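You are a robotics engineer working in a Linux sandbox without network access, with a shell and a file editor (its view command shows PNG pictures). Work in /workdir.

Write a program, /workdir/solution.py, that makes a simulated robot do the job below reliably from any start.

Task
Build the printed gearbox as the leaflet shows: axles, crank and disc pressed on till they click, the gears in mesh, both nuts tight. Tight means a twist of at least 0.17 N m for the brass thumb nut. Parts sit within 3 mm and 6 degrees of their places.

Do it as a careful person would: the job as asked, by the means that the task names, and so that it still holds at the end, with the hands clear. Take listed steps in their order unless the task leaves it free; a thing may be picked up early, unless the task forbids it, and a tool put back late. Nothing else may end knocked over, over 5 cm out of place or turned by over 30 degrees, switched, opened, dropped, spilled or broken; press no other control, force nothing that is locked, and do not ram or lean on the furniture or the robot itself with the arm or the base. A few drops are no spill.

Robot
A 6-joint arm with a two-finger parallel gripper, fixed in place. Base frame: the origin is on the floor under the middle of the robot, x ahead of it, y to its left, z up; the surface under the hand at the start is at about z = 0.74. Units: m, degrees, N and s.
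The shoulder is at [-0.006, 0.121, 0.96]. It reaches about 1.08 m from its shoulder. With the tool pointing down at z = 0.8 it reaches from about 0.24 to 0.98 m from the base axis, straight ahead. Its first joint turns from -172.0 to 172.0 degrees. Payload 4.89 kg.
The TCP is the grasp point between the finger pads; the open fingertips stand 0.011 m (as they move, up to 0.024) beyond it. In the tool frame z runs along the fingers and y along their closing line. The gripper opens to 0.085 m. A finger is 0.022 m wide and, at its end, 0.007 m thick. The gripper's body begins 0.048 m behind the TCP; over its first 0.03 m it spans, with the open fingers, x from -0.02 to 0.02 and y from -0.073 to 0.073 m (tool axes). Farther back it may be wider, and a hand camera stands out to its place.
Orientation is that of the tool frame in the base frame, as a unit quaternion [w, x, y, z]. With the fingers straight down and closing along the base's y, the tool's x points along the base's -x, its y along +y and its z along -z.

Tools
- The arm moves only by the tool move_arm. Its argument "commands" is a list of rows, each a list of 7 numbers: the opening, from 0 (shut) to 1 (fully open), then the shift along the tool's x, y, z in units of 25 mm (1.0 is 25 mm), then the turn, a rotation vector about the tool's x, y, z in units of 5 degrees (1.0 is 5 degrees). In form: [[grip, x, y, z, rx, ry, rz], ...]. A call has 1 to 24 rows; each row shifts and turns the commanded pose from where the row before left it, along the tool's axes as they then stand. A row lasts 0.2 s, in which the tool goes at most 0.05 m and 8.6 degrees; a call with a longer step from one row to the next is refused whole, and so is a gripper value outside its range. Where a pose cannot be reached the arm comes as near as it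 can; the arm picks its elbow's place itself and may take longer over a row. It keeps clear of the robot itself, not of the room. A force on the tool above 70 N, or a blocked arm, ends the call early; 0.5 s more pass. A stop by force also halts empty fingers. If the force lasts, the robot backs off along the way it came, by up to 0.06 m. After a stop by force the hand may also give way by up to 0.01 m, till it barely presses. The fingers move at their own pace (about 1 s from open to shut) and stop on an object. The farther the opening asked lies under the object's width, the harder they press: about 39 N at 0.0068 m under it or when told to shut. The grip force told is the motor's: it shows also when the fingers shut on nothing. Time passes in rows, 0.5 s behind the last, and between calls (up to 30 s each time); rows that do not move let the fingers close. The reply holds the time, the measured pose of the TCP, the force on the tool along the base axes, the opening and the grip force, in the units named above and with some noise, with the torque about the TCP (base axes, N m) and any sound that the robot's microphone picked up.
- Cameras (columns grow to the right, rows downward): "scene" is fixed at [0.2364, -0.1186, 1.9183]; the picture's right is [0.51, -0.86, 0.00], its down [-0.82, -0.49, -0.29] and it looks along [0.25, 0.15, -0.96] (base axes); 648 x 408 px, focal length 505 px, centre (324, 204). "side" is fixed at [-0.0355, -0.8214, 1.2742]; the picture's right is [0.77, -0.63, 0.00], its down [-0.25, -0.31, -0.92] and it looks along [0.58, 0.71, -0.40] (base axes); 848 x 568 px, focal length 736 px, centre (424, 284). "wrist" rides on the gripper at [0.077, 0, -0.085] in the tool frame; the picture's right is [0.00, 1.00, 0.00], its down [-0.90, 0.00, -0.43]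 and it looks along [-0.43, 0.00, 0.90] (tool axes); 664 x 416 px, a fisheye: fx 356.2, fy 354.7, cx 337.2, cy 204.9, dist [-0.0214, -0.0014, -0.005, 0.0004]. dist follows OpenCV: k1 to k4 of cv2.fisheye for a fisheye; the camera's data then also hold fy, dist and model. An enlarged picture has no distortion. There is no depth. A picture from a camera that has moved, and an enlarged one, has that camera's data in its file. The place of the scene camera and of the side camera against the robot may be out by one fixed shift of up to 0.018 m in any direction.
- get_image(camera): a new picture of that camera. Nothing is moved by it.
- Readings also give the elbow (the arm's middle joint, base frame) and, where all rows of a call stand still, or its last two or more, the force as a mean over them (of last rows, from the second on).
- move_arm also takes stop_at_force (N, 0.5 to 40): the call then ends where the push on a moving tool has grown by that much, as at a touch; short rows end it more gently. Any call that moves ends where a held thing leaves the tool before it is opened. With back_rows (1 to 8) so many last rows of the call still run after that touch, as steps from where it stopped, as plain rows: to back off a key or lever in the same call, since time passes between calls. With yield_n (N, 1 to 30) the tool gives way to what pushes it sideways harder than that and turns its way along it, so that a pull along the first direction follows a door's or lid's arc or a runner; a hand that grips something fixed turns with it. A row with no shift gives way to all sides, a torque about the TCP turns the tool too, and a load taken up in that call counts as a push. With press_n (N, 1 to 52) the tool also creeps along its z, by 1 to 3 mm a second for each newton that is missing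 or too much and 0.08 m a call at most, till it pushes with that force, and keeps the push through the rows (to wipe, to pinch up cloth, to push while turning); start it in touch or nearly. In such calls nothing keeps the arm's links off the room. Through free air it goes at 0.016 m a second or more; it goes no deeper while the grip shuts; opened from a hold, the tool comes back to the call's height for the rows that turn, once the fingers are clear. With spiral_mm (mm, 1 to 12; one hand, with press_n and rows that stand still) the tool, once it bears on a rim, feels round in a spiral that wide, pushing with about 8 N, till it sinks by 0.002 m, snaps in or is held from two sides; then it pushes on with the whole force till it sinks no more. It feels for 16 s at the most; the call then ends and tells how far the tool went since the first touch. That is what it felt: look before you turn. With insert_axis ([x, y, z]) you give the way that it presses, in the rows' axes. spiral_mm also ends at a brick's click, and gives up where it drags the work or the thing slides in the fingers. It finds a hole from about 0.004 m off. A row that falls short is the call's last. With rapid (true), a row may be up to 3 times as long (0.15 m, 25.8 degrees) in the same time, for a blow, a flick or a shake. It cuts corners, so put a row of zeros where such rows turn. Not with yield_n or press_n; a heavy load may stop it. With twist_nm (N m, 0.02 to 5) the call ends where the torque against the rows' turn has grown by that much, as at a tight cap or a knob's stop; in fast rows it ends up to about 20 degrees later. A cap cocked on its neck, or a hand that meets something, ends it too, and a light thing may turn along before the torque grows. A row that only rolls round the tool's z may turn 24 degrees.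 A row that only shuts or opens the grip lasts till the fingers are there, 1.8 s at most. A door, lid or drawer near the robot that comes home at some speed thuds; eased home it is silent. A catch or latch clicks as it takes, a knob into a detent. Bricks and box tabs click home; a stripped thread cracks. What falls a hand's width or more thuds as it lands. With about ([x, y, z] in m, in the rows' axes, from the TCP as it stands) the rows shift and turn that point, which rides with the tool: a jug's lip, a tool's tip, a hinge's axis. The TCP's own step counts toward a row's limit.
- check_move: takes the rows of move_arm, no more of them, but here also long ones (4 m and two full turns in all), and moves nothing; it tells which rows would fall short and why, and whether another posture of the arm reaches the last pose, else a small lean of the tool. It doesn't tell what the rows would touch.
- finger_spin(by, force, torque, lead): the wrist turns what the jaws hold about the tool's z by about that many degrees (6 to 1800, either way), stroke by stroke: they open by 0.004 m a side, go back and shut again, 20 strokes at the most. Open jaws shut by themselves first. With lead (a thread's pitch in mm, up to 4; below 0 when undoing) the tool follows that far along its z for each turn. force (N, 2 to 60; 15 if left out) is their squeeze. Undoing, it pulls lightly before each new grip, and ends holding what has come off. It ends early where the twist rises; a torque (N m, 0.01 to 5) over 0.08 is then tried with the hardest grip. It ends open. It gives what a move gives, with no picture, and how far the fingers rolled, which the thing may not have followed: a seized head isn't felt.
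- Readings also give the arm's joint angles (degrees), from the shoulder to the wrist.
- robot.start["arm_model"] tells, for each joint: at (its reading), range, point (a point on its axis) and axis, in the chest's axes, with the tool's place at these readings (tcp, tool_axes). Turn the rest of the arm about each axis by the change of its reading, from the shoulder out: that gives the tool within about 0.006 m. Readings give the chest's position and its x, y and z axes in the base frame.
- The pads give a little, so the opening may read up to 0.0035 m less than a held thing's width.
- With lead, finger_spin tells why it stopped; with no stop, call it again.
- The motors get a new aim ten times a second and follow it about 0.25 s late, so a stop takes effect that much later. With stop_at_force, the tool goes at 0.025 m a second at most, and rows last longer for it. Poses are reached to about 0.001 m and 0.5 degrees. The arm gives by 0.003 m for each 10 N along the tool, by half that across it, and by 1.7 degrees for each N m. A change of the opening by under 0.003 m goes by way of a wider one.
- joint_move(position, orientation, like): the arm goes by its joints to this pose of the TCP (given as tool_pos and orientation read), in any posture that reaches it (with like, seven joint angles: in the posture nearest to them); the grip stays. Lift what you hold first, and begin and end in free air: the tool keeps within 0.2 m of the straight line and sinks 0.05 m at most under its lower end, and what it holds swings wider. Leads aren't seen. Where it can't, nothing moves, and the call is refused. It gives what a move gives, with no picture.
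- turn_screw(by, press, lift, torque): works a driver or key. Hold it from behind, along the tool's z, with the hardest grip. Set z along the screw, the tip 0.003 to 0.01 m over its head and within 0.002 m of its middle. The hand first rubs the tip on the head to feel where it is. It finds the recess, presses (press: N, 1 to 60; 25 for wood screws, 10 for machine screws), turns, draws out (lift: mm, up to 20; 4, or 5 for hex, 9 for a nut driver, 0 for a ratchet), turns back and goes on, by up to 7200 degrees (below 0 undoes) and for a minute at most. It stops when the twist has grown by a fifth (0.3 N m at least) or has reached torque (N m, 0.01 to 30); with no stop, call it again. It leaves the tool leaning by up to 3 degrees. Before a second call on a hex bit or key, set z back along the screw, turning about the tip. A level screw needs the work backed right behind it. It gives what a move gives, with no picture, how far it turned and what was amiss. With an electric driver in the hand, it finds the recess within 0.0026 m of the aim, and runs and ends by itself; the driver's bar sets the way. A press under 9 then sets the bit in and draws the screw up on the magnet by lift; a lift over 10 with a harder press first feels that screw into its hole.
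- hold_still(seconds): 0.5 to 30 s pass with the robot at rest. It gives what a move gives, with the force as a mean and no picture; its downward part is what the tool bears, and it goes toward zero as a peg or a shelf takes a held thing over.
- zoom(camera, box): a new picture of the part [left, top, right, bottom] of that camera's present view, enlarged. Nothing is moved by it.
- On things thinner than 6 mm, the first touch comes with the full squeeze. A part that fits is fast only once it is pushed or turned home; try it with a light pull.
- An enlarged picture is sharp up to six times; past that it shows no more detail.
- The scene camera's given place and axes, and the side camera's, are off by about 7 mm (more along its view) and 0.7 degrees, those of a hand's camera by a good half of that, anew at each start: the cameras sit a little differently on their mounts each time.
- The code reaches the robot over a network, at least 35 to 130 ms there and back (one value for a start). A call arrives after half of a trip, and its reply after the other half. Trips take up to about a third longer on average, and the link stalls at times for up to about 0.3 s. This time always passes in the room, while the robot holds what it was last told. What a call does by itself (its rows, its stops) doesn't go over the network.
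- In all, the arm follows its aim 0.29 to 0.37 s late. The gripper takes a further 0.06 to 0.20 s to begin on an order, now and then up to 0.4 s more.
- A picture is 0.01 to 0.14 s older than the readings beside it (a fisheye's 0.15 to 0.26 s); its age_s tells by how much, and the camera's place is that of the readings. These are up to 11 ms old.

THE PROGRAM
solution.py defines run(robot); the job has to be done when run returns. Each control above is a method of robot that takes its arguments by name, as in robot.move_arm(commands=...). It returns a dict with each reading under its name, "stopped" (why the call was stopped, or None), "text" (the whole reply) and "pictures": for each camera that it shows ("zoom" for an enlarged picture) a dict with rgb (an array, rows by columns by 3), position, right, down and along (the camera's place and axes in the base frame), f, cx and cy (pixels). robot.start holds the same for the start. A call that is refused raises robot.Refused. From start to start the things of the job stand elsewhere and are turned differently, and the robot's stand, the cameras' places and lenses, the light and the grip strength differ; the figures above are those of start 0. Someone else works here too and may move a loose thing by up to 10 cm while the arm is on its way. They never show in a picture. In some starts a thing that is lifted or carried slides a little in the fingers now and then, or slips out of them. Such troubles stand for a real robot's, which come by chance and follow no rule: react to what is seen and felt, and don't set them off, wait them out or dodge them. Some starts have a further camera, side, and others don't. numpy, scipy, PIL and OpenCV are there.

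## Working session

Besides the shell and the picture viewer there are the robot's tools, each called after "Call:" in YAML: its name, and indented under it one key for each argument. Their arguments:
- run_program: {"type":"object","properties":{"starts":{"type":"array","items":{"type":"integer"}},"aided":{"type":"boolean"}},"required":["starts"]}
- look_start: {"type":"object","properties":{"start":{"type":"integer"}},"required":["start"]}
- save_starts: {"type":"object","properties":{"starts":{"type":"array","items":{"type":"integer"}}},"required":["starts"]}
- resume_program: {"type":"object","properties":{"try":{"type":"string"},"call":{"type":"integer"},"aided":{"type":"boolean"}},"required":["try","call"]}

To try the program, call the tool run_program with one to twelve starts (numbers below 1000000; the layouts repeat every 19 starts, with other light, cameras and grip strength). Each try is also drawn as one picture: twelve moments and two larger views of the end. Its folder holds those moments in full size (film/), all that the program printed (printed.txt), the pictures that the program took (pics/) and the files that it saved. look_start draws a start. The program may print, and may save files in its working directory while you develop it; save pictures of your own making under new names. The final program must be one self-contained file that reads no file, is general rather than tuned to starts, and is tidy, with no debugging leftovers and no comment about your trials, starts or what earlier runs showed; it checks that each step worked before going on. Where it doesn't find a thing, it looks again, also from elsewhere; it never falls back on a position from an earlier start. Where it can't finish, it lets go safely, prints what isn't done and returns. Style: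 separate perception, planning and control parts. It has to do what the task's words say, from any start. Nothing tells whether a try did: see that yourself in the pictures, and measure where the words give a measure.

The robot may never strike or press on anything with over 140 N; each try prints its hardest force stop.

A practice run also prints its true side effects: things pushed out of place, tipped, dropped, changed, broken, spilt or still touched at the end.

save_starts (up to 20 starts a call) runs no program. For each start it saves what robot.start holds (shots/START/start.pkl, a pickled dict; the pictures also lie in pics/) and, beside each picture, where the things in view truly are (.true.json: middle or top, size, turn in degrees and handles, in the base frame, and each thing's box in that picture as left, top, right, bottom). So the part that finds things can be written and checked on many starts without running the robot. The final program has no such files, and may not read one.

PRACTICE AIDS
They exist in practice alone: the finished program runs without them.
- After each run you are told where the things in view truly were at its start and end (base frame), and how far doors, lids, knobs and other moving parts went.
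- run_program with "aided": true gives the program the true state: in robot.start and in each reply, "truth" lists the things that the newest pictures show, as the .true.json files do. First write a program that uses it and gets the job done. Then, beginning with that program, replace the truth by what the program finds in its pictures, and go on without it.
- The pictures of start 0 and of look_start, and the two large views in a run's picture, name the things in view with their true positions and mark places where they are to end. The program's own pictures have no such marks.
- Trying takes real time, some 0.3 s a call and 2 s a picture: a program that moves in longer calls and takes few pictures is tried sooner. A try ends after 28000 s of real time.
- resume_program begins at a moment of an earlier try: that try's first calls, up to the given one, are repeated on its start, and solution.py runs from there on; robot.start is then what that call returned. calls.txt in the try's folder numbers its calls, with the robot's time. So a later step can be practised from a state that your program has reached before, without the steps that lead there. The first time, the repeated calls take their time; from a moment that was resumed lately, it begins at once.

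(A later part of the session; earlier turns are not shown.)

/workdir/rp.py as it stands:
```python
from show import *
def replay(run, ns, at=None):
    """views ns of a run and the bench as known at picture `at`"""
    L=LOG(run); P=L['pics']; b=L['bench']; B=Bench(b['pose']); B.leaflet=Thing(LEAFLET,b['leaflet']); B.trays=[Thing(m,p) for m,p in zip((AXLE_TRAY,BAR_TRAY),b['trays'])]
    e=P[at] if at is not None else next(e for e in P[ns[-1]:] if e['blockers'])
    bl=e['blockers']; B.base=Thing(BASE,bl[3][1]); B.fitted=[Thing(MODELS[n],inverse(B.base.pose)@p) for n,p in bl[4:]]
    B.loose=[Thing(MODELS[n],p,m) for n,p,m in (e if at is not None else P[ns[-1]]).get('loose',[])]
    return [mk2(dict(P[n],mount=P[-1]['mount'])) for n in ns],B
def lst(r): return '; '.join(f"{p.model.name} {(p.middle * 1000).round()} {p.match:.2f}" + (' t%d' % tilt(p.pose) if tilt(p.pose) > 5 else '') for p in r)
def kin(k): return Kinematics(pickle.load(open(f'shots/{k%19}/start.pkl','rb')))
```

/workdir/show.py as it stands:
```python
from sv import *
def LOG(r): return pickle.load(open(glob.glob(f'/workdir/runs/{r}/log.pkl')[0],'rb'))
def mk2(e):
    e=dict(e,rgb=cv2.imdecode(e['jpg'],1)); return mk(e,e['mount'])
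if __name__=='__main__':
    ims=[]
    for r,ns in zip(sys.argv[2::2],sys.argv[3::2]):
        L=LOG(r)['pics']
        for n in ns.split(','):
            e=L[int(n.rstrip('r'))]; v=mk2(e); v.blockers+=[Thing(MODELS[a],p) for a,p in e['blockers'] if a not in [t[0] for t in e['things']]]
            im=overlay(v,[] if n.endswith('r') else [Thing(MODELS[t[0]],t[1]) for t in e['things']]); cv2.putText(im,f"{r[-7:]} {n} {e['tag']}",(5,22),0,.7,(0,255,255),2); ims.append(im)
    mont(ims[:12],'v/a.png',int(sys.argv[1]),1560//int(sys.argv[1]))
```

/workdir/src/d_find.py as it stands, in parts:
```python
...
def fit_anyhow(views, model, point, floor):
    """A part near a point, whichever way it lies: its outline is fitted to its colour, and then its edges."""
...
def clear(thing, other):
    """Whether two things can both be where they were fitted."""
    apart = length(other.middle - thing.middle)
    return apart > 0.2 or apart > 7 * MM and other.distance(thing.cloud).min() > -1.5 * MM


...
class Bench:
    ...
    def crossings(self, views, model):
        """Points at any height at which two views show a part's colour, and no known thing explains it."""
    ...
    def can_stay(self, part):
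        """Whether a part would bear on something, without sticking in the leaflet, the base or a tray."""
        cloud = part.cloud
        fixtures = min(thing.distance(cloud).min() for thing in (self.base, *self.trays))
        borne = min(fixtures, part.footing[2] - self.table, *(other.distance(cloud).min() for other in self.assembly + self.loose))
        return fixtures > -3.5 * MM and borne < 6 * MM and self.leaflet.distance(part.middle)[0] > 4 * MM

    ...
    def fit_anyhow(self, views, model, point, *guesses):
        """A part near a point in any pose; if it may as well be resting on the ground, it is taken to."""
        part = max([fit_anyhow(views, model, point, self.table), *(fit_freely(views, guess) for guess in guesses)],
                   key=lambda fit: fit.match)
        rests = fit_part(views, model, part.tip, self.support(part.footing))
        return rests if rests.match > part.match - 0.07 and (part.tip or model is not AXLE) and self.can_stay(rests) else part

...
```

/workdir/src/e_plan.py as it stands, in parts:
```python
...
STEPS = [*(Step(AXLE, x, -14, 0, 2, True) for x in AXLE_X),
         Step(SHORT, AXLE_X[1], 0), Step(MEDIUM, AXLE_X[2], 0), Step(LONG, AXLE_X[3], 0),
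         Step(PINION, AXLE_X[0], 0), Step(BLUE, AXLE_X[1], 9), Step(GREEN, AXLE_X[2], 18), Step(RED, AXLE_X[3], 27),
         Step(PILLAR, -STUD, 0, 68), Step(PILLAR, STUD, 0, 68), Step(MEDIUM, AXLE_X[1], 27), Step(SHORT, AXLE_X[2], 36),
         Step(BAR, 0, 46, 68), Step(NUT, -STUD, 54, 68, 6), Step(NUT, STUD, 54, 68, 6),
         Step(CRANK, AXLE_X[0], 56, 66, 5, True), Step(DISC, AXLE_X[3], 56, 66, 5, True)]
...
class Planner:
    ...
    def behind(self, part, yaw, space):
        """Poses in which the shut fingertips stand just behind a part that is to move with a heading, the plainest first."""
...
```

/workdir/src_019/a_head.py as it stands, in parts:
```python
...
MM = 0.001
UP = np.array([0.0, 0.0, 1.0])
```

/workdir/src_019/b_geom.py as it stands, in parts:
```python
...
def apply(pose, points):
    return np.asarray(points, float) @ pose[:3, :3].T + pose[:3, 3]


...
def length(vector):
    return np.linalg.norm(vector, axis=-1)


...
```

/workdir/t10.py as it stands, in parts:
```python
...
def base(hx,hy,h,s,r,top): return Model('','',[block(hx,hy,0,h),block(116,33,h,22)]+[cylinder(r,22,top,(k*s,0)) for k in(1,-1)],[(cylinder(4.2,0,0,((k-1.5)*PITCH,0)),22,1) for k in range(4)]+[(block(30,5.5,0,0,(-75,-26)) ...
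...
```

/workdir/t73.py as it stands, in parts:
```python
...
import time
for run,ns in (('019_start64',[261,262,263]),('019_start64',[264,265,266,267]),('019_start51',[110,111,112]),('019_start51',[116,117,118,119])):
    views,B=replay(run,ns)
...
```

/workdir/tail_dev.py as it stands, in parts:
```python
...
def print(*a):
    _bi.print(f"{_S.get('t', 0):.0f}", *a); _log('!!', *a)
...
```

View /workdir/v/a.png

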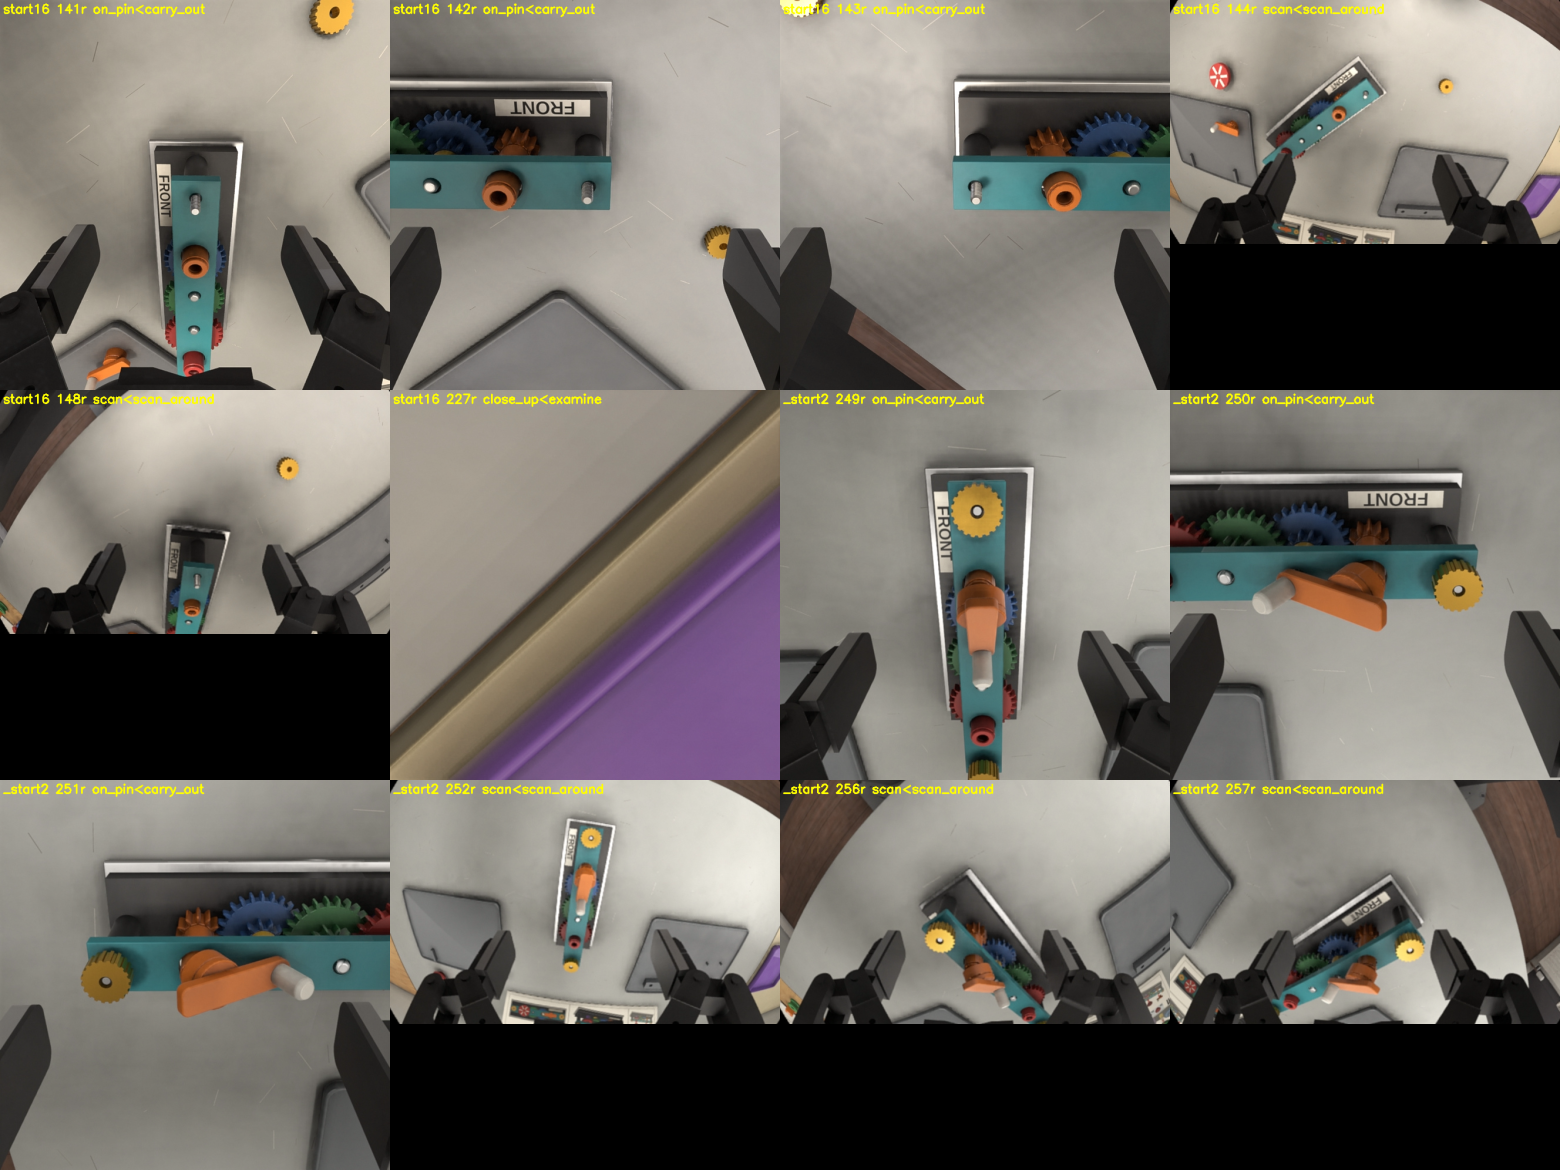

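View /workdir/runs/020_start16/film.png

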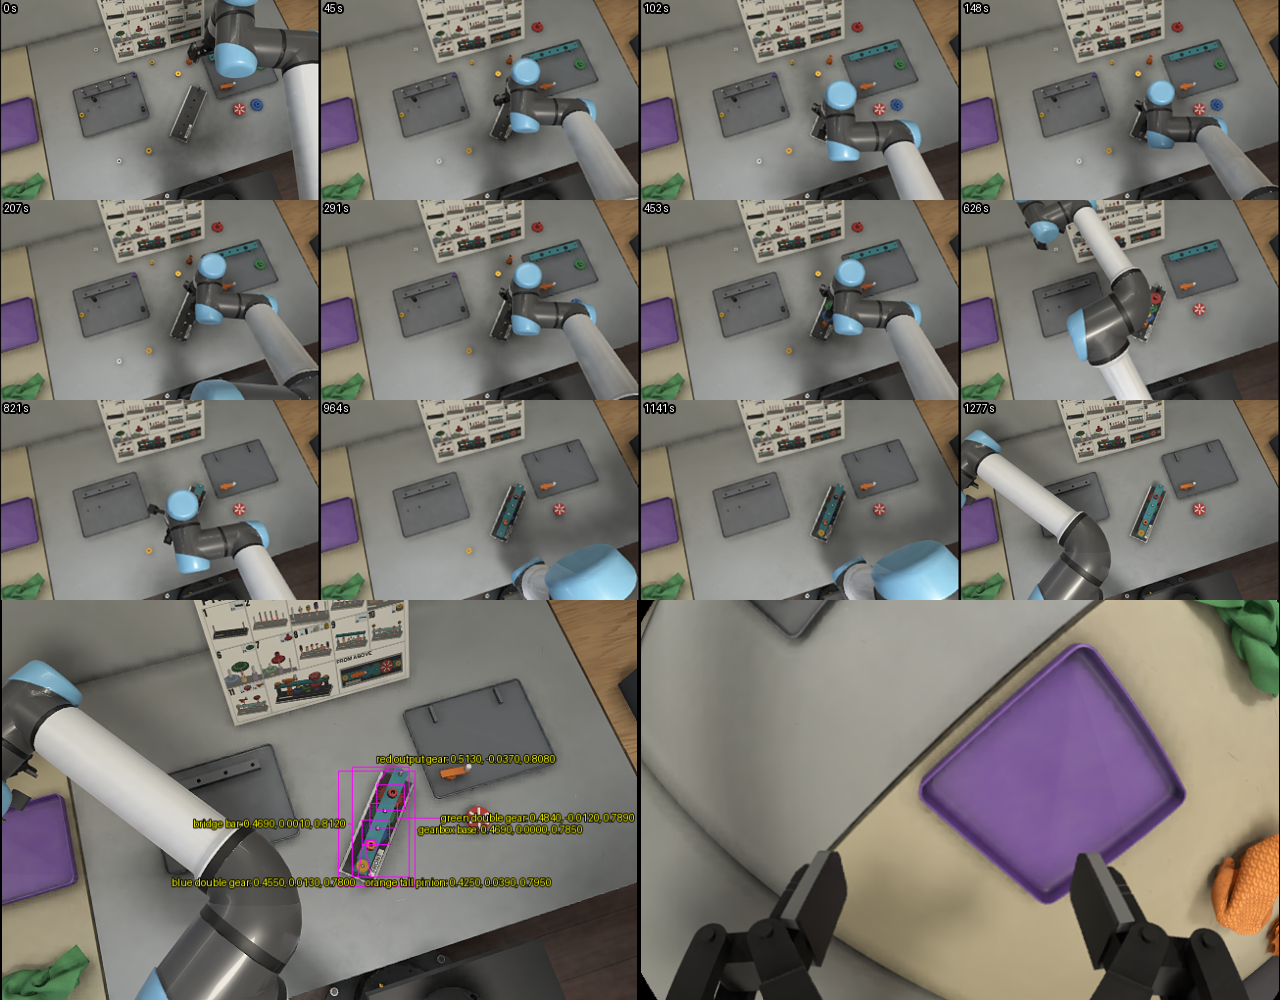

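```bash
cd /workdir; cat > t80.py <<'E'
from rp import *
import time
for run,ns in (('020_start2',[252,253,254]),('020_start2',[255,256,257,258]),('020_start2',[249,250,251]),('019_start64',[258,259,260]),('019_start64',[264,265,266,267])):
    views,B=replay(run,ns)
    print(run,ns,[m.name for m in B.missing])
    vs=[v.behind(B.fixed+B.loose) for v in views]
    for model in B.missing:
        for p in B.crossings(vs,model)[:8]:
            f=B.fit_anyhow(sorted(vs,key=lambda v:length(v.eye-p))[:4],model,p)
            print('  ',(p*1000).round(),lst([f]),[o.model.name for o in B.assembly+B.loose if not clear(f,o)],B.can_stay(f))
        step=STEPS[len(B.fitted)]; p=apply(B.base.pose,step.place+UP*(10*MM+model.height/2))
        t=time.time(); f=fit_anyhow(vs,model,p,B.table); print('   at pin',(p*1000).round(),lst([f]),time.time()-t)
E
python t80.py; for s in 0 9 13 14 17; do echo == $s; grep -E "INDUCED|shoving|dragging|!!| grip .*(None|False)" runs/020_start$s/trace.txt | cut -c1-150 | grep -v "slipped out"; done
```

```text
020_start2 [252, 253, 254] ['crank']
   [497.  63. 830.] crank [494.  67. 819.] 0.42 t164 ['axle', 'pinion', 'medium spacer', 'bridge bar'] True
   at pin [485.  62. 846.] crank [509.  63. 833.] 0.38 t32 3.082653522491455
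020_start2 [255, 256, 257, 258] ['crank']
   [496.  65. 828.] crank [510.  64. 829.] 0.28 t18 ['bridge bar'] True
   [385.  53. 826.] crank [389.  47. 825.] 0.15 t86 [] False
   at pin [485.  62. 846.] crank [511.  63. 829.] 0.32 t37 3.8110389709472656
020_start2 [249, 250, 251] ['crank']
   [497.  63. 830.] crank [490.  63. 822.] 0.28 t176 ['axle', 'pinion', 'medium spacer', 'bridge bar'] True
   at pin [485.  63. 846.] crank [512.  63. 833.] 0.36 t31 3.354498863220215
019_start64 [258, 259, 260] ['crank']
   [566. 148. 830.] crank [567. 133. 832.] 0.25 t19 ['pinion', 'bridge bar'] True
   at pin [566. 155. 847.] crank [566. 132. 831.] 0.26 t24 3.6685338020324707
019_start64 [264, 265, 266, 267] ['crank']
   [566. 148. 830.] crank [566. 154. 781.] 0.22 ['axle', 'pinion', 'blue gear', 'pillar'] True
   [541. 164. 803.] crank [568. 148. 821.] 0.25 t163 ['pinion', 'bridge bar'] True
   [591. 139. 807.] crank [570. 149. 827.] 0.27 t49 ['axle', 'axle', 'pinion', 'bridge bar'] True
   at pin [566. 155. 847.] crank [569. 133. 828.] 0.33 t51 4.524272918701172
== 0
  755.8 !! INDUCED DROP bridge bar 25 mm aside
  796.1  grip 4s None
  796.1  shoving 5s [ 16. -74.   4.] (0, array([-0.0445, -0.0445,  0.    ]), 0.003)
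  841.1  grip 4s None
  841.1  shoving 5s [-32. -68.   4.] (10, array([-0.0445, -0.0445,  0.    ]), 0.003)
  884.6  grip 4s None
  884.6  shoving 3s [  7. -71.   4.] (31, array([0.063, 0.   , 0.   ]), 0.003)
 1000.3 !! INDUCED DROP thumb nut 0 mm aside
 1206.2 !! INDUCED DROP disc 2 mm aside
 1255.5  grip 3s pitch 50 yaw -30 held [7.3 0.  6.7] w 0.052 o 0.066 direct False cost 29.8
 1299.8 !! the disc at x = 58 mm: it is no longer where it was
 1363.1 !! The gearbox is built.
== 9
  637.3 !! INDUCED DROP medium spacer 15 mm aside
  685.5  grip 8s pitch 45 yaw 3 held [ 8.3  0.  32.2] w 0.018 o 0.032 direct False cost 12.6
  838.8 !! INDUCED DROP bridge bar 26 mm aside
  980.1 !! INDUCED DROP thumb nut 2 mm aside
 1014.7  grip 0s pitch 0 yaw -15 held [ 8.   0.  25.7] w 0.025 o 0.039 direct False cost 4.7
 1114.5 !! INDUCED DROP thumb nut 2 mm aside
 1174.1  grip 4s pitch 45 yaw -261 held [ 1.6  0.  26.9] w 0.025 o 0.039 direct False cost 13.4
 1289.0 !! INDUCED DROP crank 6 mm aside
 1417.8  grip 3s pitch 32 yaw -43 held [-11.5 -30.6  48.5] w 0.012 o 0.026 direct False cost 8.3
 1528.1 !! The gearbox is built.
== 13
  777.9 !! INDUCED DROP thumb nut 11 mm aside
  825.6  grip 5s pitch 60 yaw -224 held [ 0.8  0.  30.9] w 0.025 o 0.032 direct False cost 19.0
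  871.3 !! the thumb nut at x = -104 mm: it is no longer where it was
  877.1 !! the thumb nut at x = -104 mm: it is no longer where it was
  962.7 !! INDUCED DROP thumb nut 32 mm aside
 1080.1 !! INDUCED DROP crank 21 mm aside
 1154.8  grip 1s pitch 45 yaw 0 held [-27.3  33.2  40.4] w 0.012 o 0.026 direct False cost 18.0
 1248.8 !! INDUCED DROP disc 22 mm aside
 1299.0  grip 3s pitch 45 yaw -15 held [-6.9  0.   6. ] w 0.052 o 0.066 direct False cost 29.8
 1342.0 !! the disc at x = 58 mm: it is no longer where it was
 1398.1 !! The gearbox is built.
== 14
  279.9  grip 1s pitch 24 yaw 15 held [ 4.9  0.  27.9] w 0.018 o 0.032 direct False cost 7.4
  349.0  grip 1s pitch 8 yaw 30 held [ 2.8 -0.  36.7] w 0.018 o 0.032 direct False cost 5.8
  478.3 !! INDUCED DROP blue gear 37 mm aside
  569.7 !! INDUCED DROP green gear 17 mm aside
  621.6  grip 14s pitch 45 yaw -14 held [-3.1  0.  10. ] w 0.056 o 0.070 direct False cost 31.9
  678.2 !! the green gear at x = 19 mm: it is no longer where it was
  760.9 !! INDUCED DROP output gear 39 mm aside
  824.0  grip 7s pitch 24 yaw 5 held [-25.3   0.   19. ] w 0.018 o 0.032 direct False cost 23.7
  844.4 !! the output gear at x = 58 mm: the fingers met something
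  874.5 !! the output gear at x = 58 mm: the fingers did not shut on it as they should
  925.4  grip 60s pitch 50 yaw -60 held [ 3.4 -0.  10.2] w 0.056 o 0.070 direct False cost 32.1
  991.6 !! the output gear at x = 58 mm: it is no longer where it was
 1019.3  grip 1s pitch 32 yaw -11 held [28.3 -0.  16.3] w 0.018 o 0.032 direct False cost 18.9
 1029.5 !! the output gear at x = 58 mm: the fingers met something
 1035.4 !! the output gear at x = 58 mm: it is no longer where it was
 1063.1  grip 1s pitch 32 yaw -16 held [ 4.5  0.  13.1] w 0.056 o 0.070 direct False cost 22.6
 1144.5 !! INDUCED DROP pillar 1 mm aside
 1156.1  grip 1s pitch 8 yaw 15 held [ 1.3 -0.  53.6] w 0.018 o 0.032 direct False cost 6.6
 1200.4 !! INDUCED DROP pillar 33 mm aside
 1288.0  grip 7s pitch 45 yaw 6 held [-29.1   0.   39.3] w 0.018 o 0.025 direct False cost 12.4
 1393.4 !! INDUCED DROP medium spacer 3 mm aside
 1572.4 !! INDUCED DROP thumb nut 0 mm aside
 1627.6  grip 1s pitch 16 yaw 15 held [ 2.4  0.  27.3] w 0.025 o 0.039 direct False cost 7.1
 1670.0 !! INDUCED DROP thumb nut 19 mm aside
 1791.5 !! INDUCED DROP crank 7 mm aside
 1867.8  grip 1s pitch 45 yaw -0 held [-22.8  32.9  41.5] w 0.012 o 0.026 direct False cost 16.1
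 1956.7 !! INDUCED DROP disc 2 mm aside
 1996.3 !! The gearbox is built.
== 17
  314.5 !! the axle at x = 19 mm: it is no longer where it was
  769.0 !! INDUCED DROP pillar 1 mm aside
  782.6  grip 1s pitch 16 yaw 15 held [10.5  0.  52.4] w 0.018 o 0.032 direct False cost 6.6
  828.0 !! INDUCED DROP pillar 22 mm aside
  878.2  grip 3s pitch 45 yaw -48 held [-22.9   0.   46.8] w 0.018 o 0.032 direct False cost 9.9
  960.8  grip 1s pitch 32 yaw 15 held [ 6.9 -0.  27.9] w 0.018 o 0.032 direct False cost 8.3
 1007.1 !! INDUCED DROP medium spacer 3 mm aside
 1055.4  grip 3s pitch 45 yaw 14 held [-4.3 -0.  28.2] w 0.018 o 0.032 direct False cost 11.1
 1157.8 !! INDUCED DROP short spacer 28 mm aside
 1255.3 !! INDUCED DROP bridge bar 1 mm aside
 1291.5 !! INDUCED DROP thumb nut 12 mm aside
 1426.7 !! INDUCED DROP thumb nut 24 mm aside
 1639.1 !! Stopped: no thumb nut was found
 1639.1 !! Not done: the thumb nut at x = 104 mm, the crank at x = -58 mm, the disc at x = 58 mm
```

```bash
cd /workdir && ls && wc -l src/* && cat cfg.py && cat mk.py
```

```text
cal005.pkl
cal010.pkl
cfg.py
dev.py
e1.py
e2.py
ed.py
fix010.pkl
lib0.py
mk.py
mkx.py
mont.py
p1.py
p10.py
p2.py
p3.py
p4.py
p5.py
p6.py
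p7.py
p8.py
p9.py
pics
rp.py
runs
shots
show.py
solution.py
src
src_014
src_016
src_018
src_019
start0
sv.py
t1.py
t10.py
t11.py
t12.py
t13.py
t14.py
t15.py
t16.py
t2.py
t20.py
t21.py
t22.py
t23.py
t24.py
t25.py
t26.py
t27.py
t3.py
t30.py
t31.py
t32.py
t33.py
t34.py
t35.py
t4.py
t40.py
t41.py
t42.py
t43.py
t44.py
t45.py
t46.py
t47.py
t5.py
t50.py
t51.py
t52.py
t53.py
t54.py
t55.py
t56.py
t57.py
t58.py
t59.py
t6.py
t60.py
t61.py
t62.py
t63.py
t64.py
t65.py
t66.py
t67.py
t68.py
t69.py
t7.py
t70.py
t71.py
t72.py
t73.py
t74.py
t75.py
t76.py
t77.py
t78.py
t79.py
t8.py
t80.py
t9.py
tail_dev.py
tail_drop.py
tail_drop2.py
tr.sh
trace.txt
v
vis0.py
x1.py
x1run.py
x2run.py
x3run.py
x4run.py
x5run.py
    24 src/a_head.py
   278 src/b_geom.py
    89 src/b_models.py
   285 src/c_view.py
   387 src/d_find.py
   163 src/e_arm.py
   288 src/e_plan.py
   132 src/f_ctl.py
   168 src/g_scout.py
   369 src/h_build.py
  2183 total

CAP = 2300; SKIP_NUT = True
def DROP(step):
    if 'first' not in _S: _S['first'] = int(_S['rng'].choice([0, 4, 7, 8, 11, 13, 15]))
    return 0.9 if step >= _S['first'] else 0
import sys,glob
s=''.join(open(f).read() for f in sorted(glob.glob('/workdir/src/*.py')))
for f in sys.argv[1:]: s+=open(f).read()
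compile(s,'solution.py','exec'); open('/workdir/solution.py','w').write(s); print(s.count('\n'),'lines')
```

```bash
cd /workdir && cat src/h_build.py
```

```text
class Builder:
    """Fetches the parts and fits them, checking each one before the next."""

    def __init__(self, arm, scout):
        self.arm, self.scout, self.bench, self.planner = arm, scout, scout.bench, scout.planner
        self.slid = 0.0         # how far the part in the hand was seen to slide in the fingers
        self.tries = 0          # how often it was brought to its place with this grip
        self.brought = False    # whether the part of this step has gone towards its pin since it was last taken
        self.last_seen = self.bench.base.position

    # ---------------------------------------------------------------- taking a part

    def choose(self, step):
        """A grip on a loose part for the step; None if a part had first to be brought into the open."""
        bench, awkward = self.bench, []
        if bench.missing[step.model]:
            self.scout.seek(self.last_seen)
        parts = [part for part in bench.loose if part.model is step.model]
        if not parts:
            raise Impasse(f"no {step.model.name} was found")
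        for part in sorted(parts, key=self.planner.urgency):
            self.last_seen, part = part.middle, self.scout.revisit(part) if part in bench.loose else None
            if part is None:
                raise Mishap("it is no longer where it was")
            grip = self.planner.grip(part, step)
            if grip is not None:
                return grip
            awkward.append(part)
        if not any(map(self.move_aside, awkward)):
            raise Mishap("it cannot be gripped where it lies")
        return None

    def move_aside(self, part):
        """Brings a part that cannot be gripped into the open; tells whether there was a way to."""
        if self.planner.remoteness(part.middle):
            return self.drag(part) or self.shove(part)
        return self.shove(part) or self.drag(part)

    def shove(self, part):
        """Pushes a part aside with the shut fingertips; tells whether there was a way to."""
        arm, plan = self.arm, self.planner.shoving(part)
        if plan is None:
            return False
        start, way, idle = plan
        self.planner.failed.append(start)
        arm.set_fingers(0, still=2)
        if not self.scout.travel([shifted(start, UP * 0.015)]):
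            return False
        if arm.move(start, step=3 * MM, stop_at_force=4):
            arm.follow([shifted(start, way * share) for share in np.linspace(0, 1, 20)], stop_at_force=6)
            run = length(arm.pose[:3, 3] - start[:3, 3])
            part.pose = shifted(part.pose, way * max(0.0, run - idle) / length(way))
            arm.follow([shifted(start, way * share) for share in np.linspace(run / length(way), 0, 10)])
        self.rise(self.bench.table + DECK * MM + HOVER)
        return True

    def drag(self, part):
        """Bears lightly on a part with the shut fingertips and draws it aside; tells whether there was a way to."""
        arm, plan = self.arm, self.planner.dragging(part)
        if plan is None:
            return False
        pose, way = plan
        arm.set_fingers(0, still=2)
        if not self.scout.travel([shifted(pose, UP * 0.015)]):
            return False
        arm.move(shifted(pose, -UP * 3 * MM), step=2 * MM, stop_at_force=3)
        arm.shift(way, step=4 * MM, press_n=3, **self.downward())
        part.pose = shifted(part.pose, (arm.pose[:3, 3] - pose[:3, 3]) * [1, 1, 0])
        self.rise(part.cloud[:, 2].max() + 0.02)
        return True

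    def grasp(self, grip):
        """Comes down on a part, shuts the fingers, and sees how it sits in them."""
        arm, bench, part = self.arm, self.bench, grip.part
        radius, rise = max(part.model.radius, 0.03) + 0.01, part.cloud[:, 2].max() + 8 * MM - lowest(grip.pose, grip.width)
        self.planner.failed.append(grip.pose)
        arm.set_fingers(grip.opening)
        if not self.scout.travel([shifted(grip.pose, UP * rise)]):
            raise Mishap("there is no way to it")
        seen = refit([arm.view(part.middle, radius).behind(bench.fixed)], part)
        if seen.match < min(0.3, part.match / 2):
            raise Mishap("it is no longer where it was")
        if not arm.move(shifted(grip.pose, seen.middle - part.middle), step=5 * MM, stop_at_force=8):
            raise Mishap("the fingers met something")
        arm.set_fingers(0, still=2)
        if arm.gap < 2 * MM and part.match < SURE:
            bench.mistaken.append(part)
            bench.forget(part)
        if abs(arm.gap + 0.5 * MM - grip.width) > 3 * MM:
            raise Mishap("the fingers did not shut on it as they should")
        self.planner.failed.pop()
        closing = arm.pose[:3, 1]
        across = (arm.pose[:3, 3] - seen.position) @ closing - (grip.pose[:3, 3] - part.position) @ grip.pose[:3, 1]
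        view = arm.view(part.middle, radius).behind(bench.fixed)
        held = fit_in_hand(view, seen.at(shifted(seen.pose, closing * across)), arm.pose, direction(heading(closing) + 90), 3 * MM)
        arm.held, arm.width, self.slid, self.tries = held.at(inverse(arm.pose) @ held.pose), grip.width, 0.0, 0
        bench.forget(part)

    def look_at_hold(self, view):
        """Sees whether the part has slid or swung in the fingers."""
        arm = self.arm
        load = fit_in_hand(view, arm.load, arm.pose, arm.pose[:3, 2], 12 * MM)
        if load.match < 0.5:
            load = fit_in_hand(view, arm.load, arm.pose, arm.pose[:3, 2], 12 * MM, apply(arm.pose, UP * 12 * MM))
        self.slid += length(load.middle - arm.load.middle)
        arm.held = load.at(inverse(arm.pose) @ load.pose)

    def rise(self, level):
        """Takes the hand and its load up above a level; an empty hand opens wide if there is room."""
        arm = self.arm
        for _ in range(2):
            bottom = min(lowest(arm.aim, arm.gap), arm.load.cloud[:, 2].min() if arm.held else np.inf)
            if arm.move(arm.kinematics.drawn_in(shifted(arm.aim, UP * max(0.0, level - bottom))), step=15 * MM):
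                break
        if not arm.held and self.planner.space().room(arm.aim, WIDEST) > 3 * MM:
            arm.set_fingers(WIDEST, still=2)

    def let_go(self, clear_of):
        self.arm.held = None
        self.arm.set_fingers(min(self.arm.gap + 10 * MM, WIDEST), still=2)
        self.rise(clear_of)

    def park(self):
        """Sets the part in the hand down on a free spot."""
        arm, self.brought = self.arm, False
        for height in (0.03, 0.02):
            pose = self.planner.parking(arm.held, arm.width, self.last_seen)
            if pose is None or not self.scout.travel([shifted(pose, UP * height)]):
                raise Mishap("there is no place to set it down")
            self.look_at_hold(arm.view(arm.load.middle, 0.06))
        arm.move(shifted(pose, -UP * (MM + self.slid)), step=2 * MM, stop_at_force=4)
        load = arm.load
        tip = 90 if load.model is AXLE else 0 if tilt(load.pose) < 70 else load.tip
        part = resting(load.model, tip, heading(load.pose[:3, 2]) if tip else load.yaw, self.bench.support(load.footing))
        self.last_seen = part.middle
        self.bench.loose.append(part)
        self.let_go(load.cloud[:, 2].max() + 0.02)

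    def fetch(self, step):
        """Takes a part for the step, setting it down and taking it anew where the first grip will not do."""
        arm, self.brought = self.arm, False
        for _ in range(6):
            grip = self.choose(step)
            if grip is not None:
                self.grasp(grip)
                arm.move(arm.kinematics.drawn_in(shifted(arm.aim, UP * 0.03)), step=10 * MM)
                if grip.direct:
                    return
                self.park()
        raise Mishap("it could not be taken upright")

    # ---------------------------------------------------------------- fitting it

    def misplacement(self, part, step):
        """How far a part is from the place of a step, along the axes of the base."""
        return apply(inverse(self.bench.base.pose), part.position) - step.place

    def height(self, step):
        return self.misplacement(self.arm.load, step)[2]

    def offset(self, step):
        return length(self.misplacement(self.arm.load, step)[:2])

    def downward(self):
        """What tells a pressing call which way is down."""
        down = -self.arm.aim[2, :3]
        return {} if down[2] > 0.9995 else {"insert_axis": down.tolist()}

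    def sight(self, step):
        """Sees the part and the base anew, and tells how far the part is out of line."""
        view = self.arm.view(self.arm.load.position, 0.07)
        self.look_at_hold(view)
        if not self.bench.follow_base(self.scout.masked(view)):
            self.scout.seek_base()
            return np.inf
        return self.offset(step) + tilt(self.arm.load.pose) * MM / 2

    def sink(self, step, over, stride):
        seated = self.planner.seated(self.arm.held, step, heading(self.arm.aim[:3, 1]) - 90)
        self.arm.move(shifted(seated, UP * ((step.entry - step.seat) * MM + over + self.slid)), step=stride)

    def line_up(self, step):
        """Brings the part just over its pin or hole, as the pictures show the two."""
        arm, self.tries = self.arm, self.tries + 1
        self.brought, arm.clicked = True, False
        for _ in range(3):
            seated = self.planner.seating(arm.held, arm.width, step, slack=2)
            if seated is None or not self.scout.travel([shifted(seated, UP * (HOVER - step.seat * MM))]):
                self.park()
                raise Mishap("there is no way to its place with this grip")
            if self.sight(step) < 3 * MM:
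                break
        else:
            raise Mishap("it could not be lined up")
        if step.model is AXLE:
            self.sink(step, 12 * MM, 15 * MM)
            if self.sight(step) == np.inf:
                raise Mishap("the base was not where it had been")
        for _ in range(3):
            self.sink(step, 7 * MM, 3 * MM)
            self.sink(step, 3.5 * MM, 2 * MM)
            if self.offset(step) < 0.8 * MM:
                break

    def lower(self, step):
        """Slides the part down its pin till it bears; teeth are turned into mesh, and a part that catches is eased on."""
        arm, caught = self.arm, np.inf
        for attempt in range(6):
            arm.shift(-UP * (self.height(step) + 4 * MM + self.slid), step=2.5 * MM, stop_at_force=9 if step.clicks else 6)
            height = self.height(step)
            if height < (step.loose + 3.5) * MM or step.clicks and arm.clicked:
                return
            if step.model in DRIVEN_BY and height < 13 * MM:
                wiggle = 0.7 * TOOTH * np.sin(np.linspace(0, 2 * np.pi, 20))
                arm.follow([turned(arm.aim, UP * turn, arm.load.position) for turn in wiggle], press_n=2, **self.downward())
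            elif step.model is AXLE and attempt < 2 and height > 10 * MM:
                self.sink(step, 3 * MM, 2 * MM)
            elif height < caught - 5 * MM:
                caught = height
                timed_out = arm.follow([], still=2, press_n=5 if step.model is NUT else 8, spiral_mm=3, **self.downward())
                if timed_out and self.height(step) > caught - 6 * MM:
                    break
            else:
                break
        if self.height(step) > (step.entry - step.seat - 10) * MM:
            raise Mishap(f"it stuck {self.height(step) / MM:.0f} mm above its place")

    def fasten(self, step):
        """Presses or screws the part home if it needs that, and takes the hand off it."""
        arm = self.arm
        if step.clicks:
            arm.follow([], still=4, press_n=0.5 * arm.squeeze, **self.downward())
        arm.shift(UP * max(0.0, arm.force[2] - 1) * GIVE)
        if step.model is NUT:
            self.tighten(step)
        self.let_go(self.bench.table + (DECK + max(step.seat + step.model.height / MM, 68) + 25) * MM)
        if step.clicks and not arm.clicked:
            raise Mishap("it did not click")

    def tighten(self, step):
        """Runs the nut down its stud till it resists a twist well over the one asked for."""
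        arm, torque = self.arm, float(np.clip(0.0095 * self.arm.squeeze, 0.2, 0.25))
        underside = arm.load.position[2] - max(0.0, self.height(step) - step.loose * MM)
        too_high, arm.held = lowest(arm.pose, arm.width) - underside - 2 * MM, None
        if abs(too_high) > 1.5 * MM:
            arm.set_fingers(arm.width + 8 * MM, still=2)
            arm.shift(-UP * too_high, step=2 * MM)
        for _ in range(6):
            arm.spin(by=1800, lead=1.0, torque=torque)
            arm.set_fingers(0, still=2)
            if abs(arm.gap - arm.width) > 3 * MM:
                raise Mishap("it is no longer between the fingers")
            arm.move(turned(arm.aim, -UP * 16, arm.aim[:3, 3]), twist_nm=0.2)
            if "torque" in (arm.reply["stopped"] or ""):
                return
        raise Mishap("it did not come tight")

    def push_home(self, part):
        """Presses on a part with the shut fingertips, harder and harder till it clicks."""
        arm = self.arm
        face = apply(part.pose, UP * max(solid.high for solid in part.model.solids if solid.distance(np.zeros(2)) < 0))
        arm.set_fingers(0, still=2)
        if not self.scout.travel(self.planner.pushing(face, 0.03), self.planner.space(part)):
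            raise Mishap("there is no way to press on it")
        arm.clicked = False
        arm.shift(-UP * 0.035, step=3 * MM, stop_at_force=5)
        for force in (12, 20, 30):
            if not arm.clicked:
                arm.follow([], still=6, press_n=force)
        self.rise(face[2] + 0.05)

    def secure_axles(self):
        """Presses the axles that can be got at home again, if something was heard to come loose."""
        if self.arm.popped:
            self.arm.popped = False
            for axle in (part for part in self.bench.assembly if part.model is AXLE):
                with suppress(Mishap):
                    self.push_home(axle)

    def fit(self, step):
        """Takes a part to its place and fastens it there."""
        if self.arm.held and self.tries >= 2:
            self.park()
        if not self.arm.held:
            self.fetch(step)
        self.line_up(step)
        self.lower(step)
        self.fasten(step)

    def mend(self, step, part):
        """Goes on with a part that is on its pin, but no longer in the hand."""
        if step.clicks:
            self.push_home(part)
        elif self.misplacement(part, step)[2] > SEATED or step.model is NUT:
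            grip = self.planner.grip(part, step)
            if grip is None:
                raise Mishap("it cannot be gripped on its pin")
            self.grasp(grip)
            self.lower(step)
            self.fasten(step)

    def inspect(self, step):
        """Checks by a picture that the part is in its place, and enters it as fitted."""
        part = self.scout.on_pin(step)
        if part is None:
            raise Mishap("it does not show in its place")
        if self.misplacement(part, step)[2] > SEATED:
            raise Mishap(f"it sits {self.misplacement(part, step)[2] / MM:.0f} mm too high")
        self.bench.fitted.append(Thing(step.model, frame(step.place, part.yaw - self.bench.base.yaw)))

    def withdraw(self):
        """After a mishap: takes the hand up out of the work, with the part if it still has it."""
        arm, level = self.arm, self.bench.table + DECK * MM + HOVER
        if arm.lost_at is not None:
            self.last_seen, arm.lost_at = arm.lost_at, None
        elif self.brought:
            self.last_seen = arm.pose[:3, 3]
        if arm.held or arm.opening > 0:
            self.rise(level)
        else:
            self.let_go(level)

    def carry_out(self, step):
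        """Does a step, mending what goes amiss."""
        self.brought = False
        for attempt in range(16):
            try:
                if attempt:
                    self.withdraw()
                part = self.scout.on_pin(step) if self.brought and not self.arm.held else None
                if part is None:
                    self.fit(step)
                else:
                    self.mend(step, part)
                self.inspect(step)
                return self.secure_axles()
            except Mishap as mishap:
                print(f"{step}: {mishap}")
        raise Impasse(f"{step} could not be fitted")

    def finish(self):
        """Leaves the hand empty, open and well above the work."""
        with suppress(Mishap):
            self.withdraw()
            if self.arm.held:
                self.park()
        with suppress(Mishap):
            if self.arm.held:
                self.arm.shift(-UP * (self.arm.load.footing[2] - self.bench.table), step=4 * MM, stop_at_force=4)
        self.let_go(self.bench.table + 0.2)


def run(robot):
    arm, left = Arm(robot), list(STEPS)
    try:
        scout = Scout(arm)
        scout.explore()
        builder = Builder(arm, scout)
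        try:
            while left:
                builder.carry_out(left[0])
                del left[0]
        finally:
            builder.finish()
    except (Mishap, Impasse, robot.Refused) as trouble:
        print(f"Stopped: {trouble}")
    print("Not done: " + ", ".join(map(str, left)) if left else "The gearbox is built.")
```

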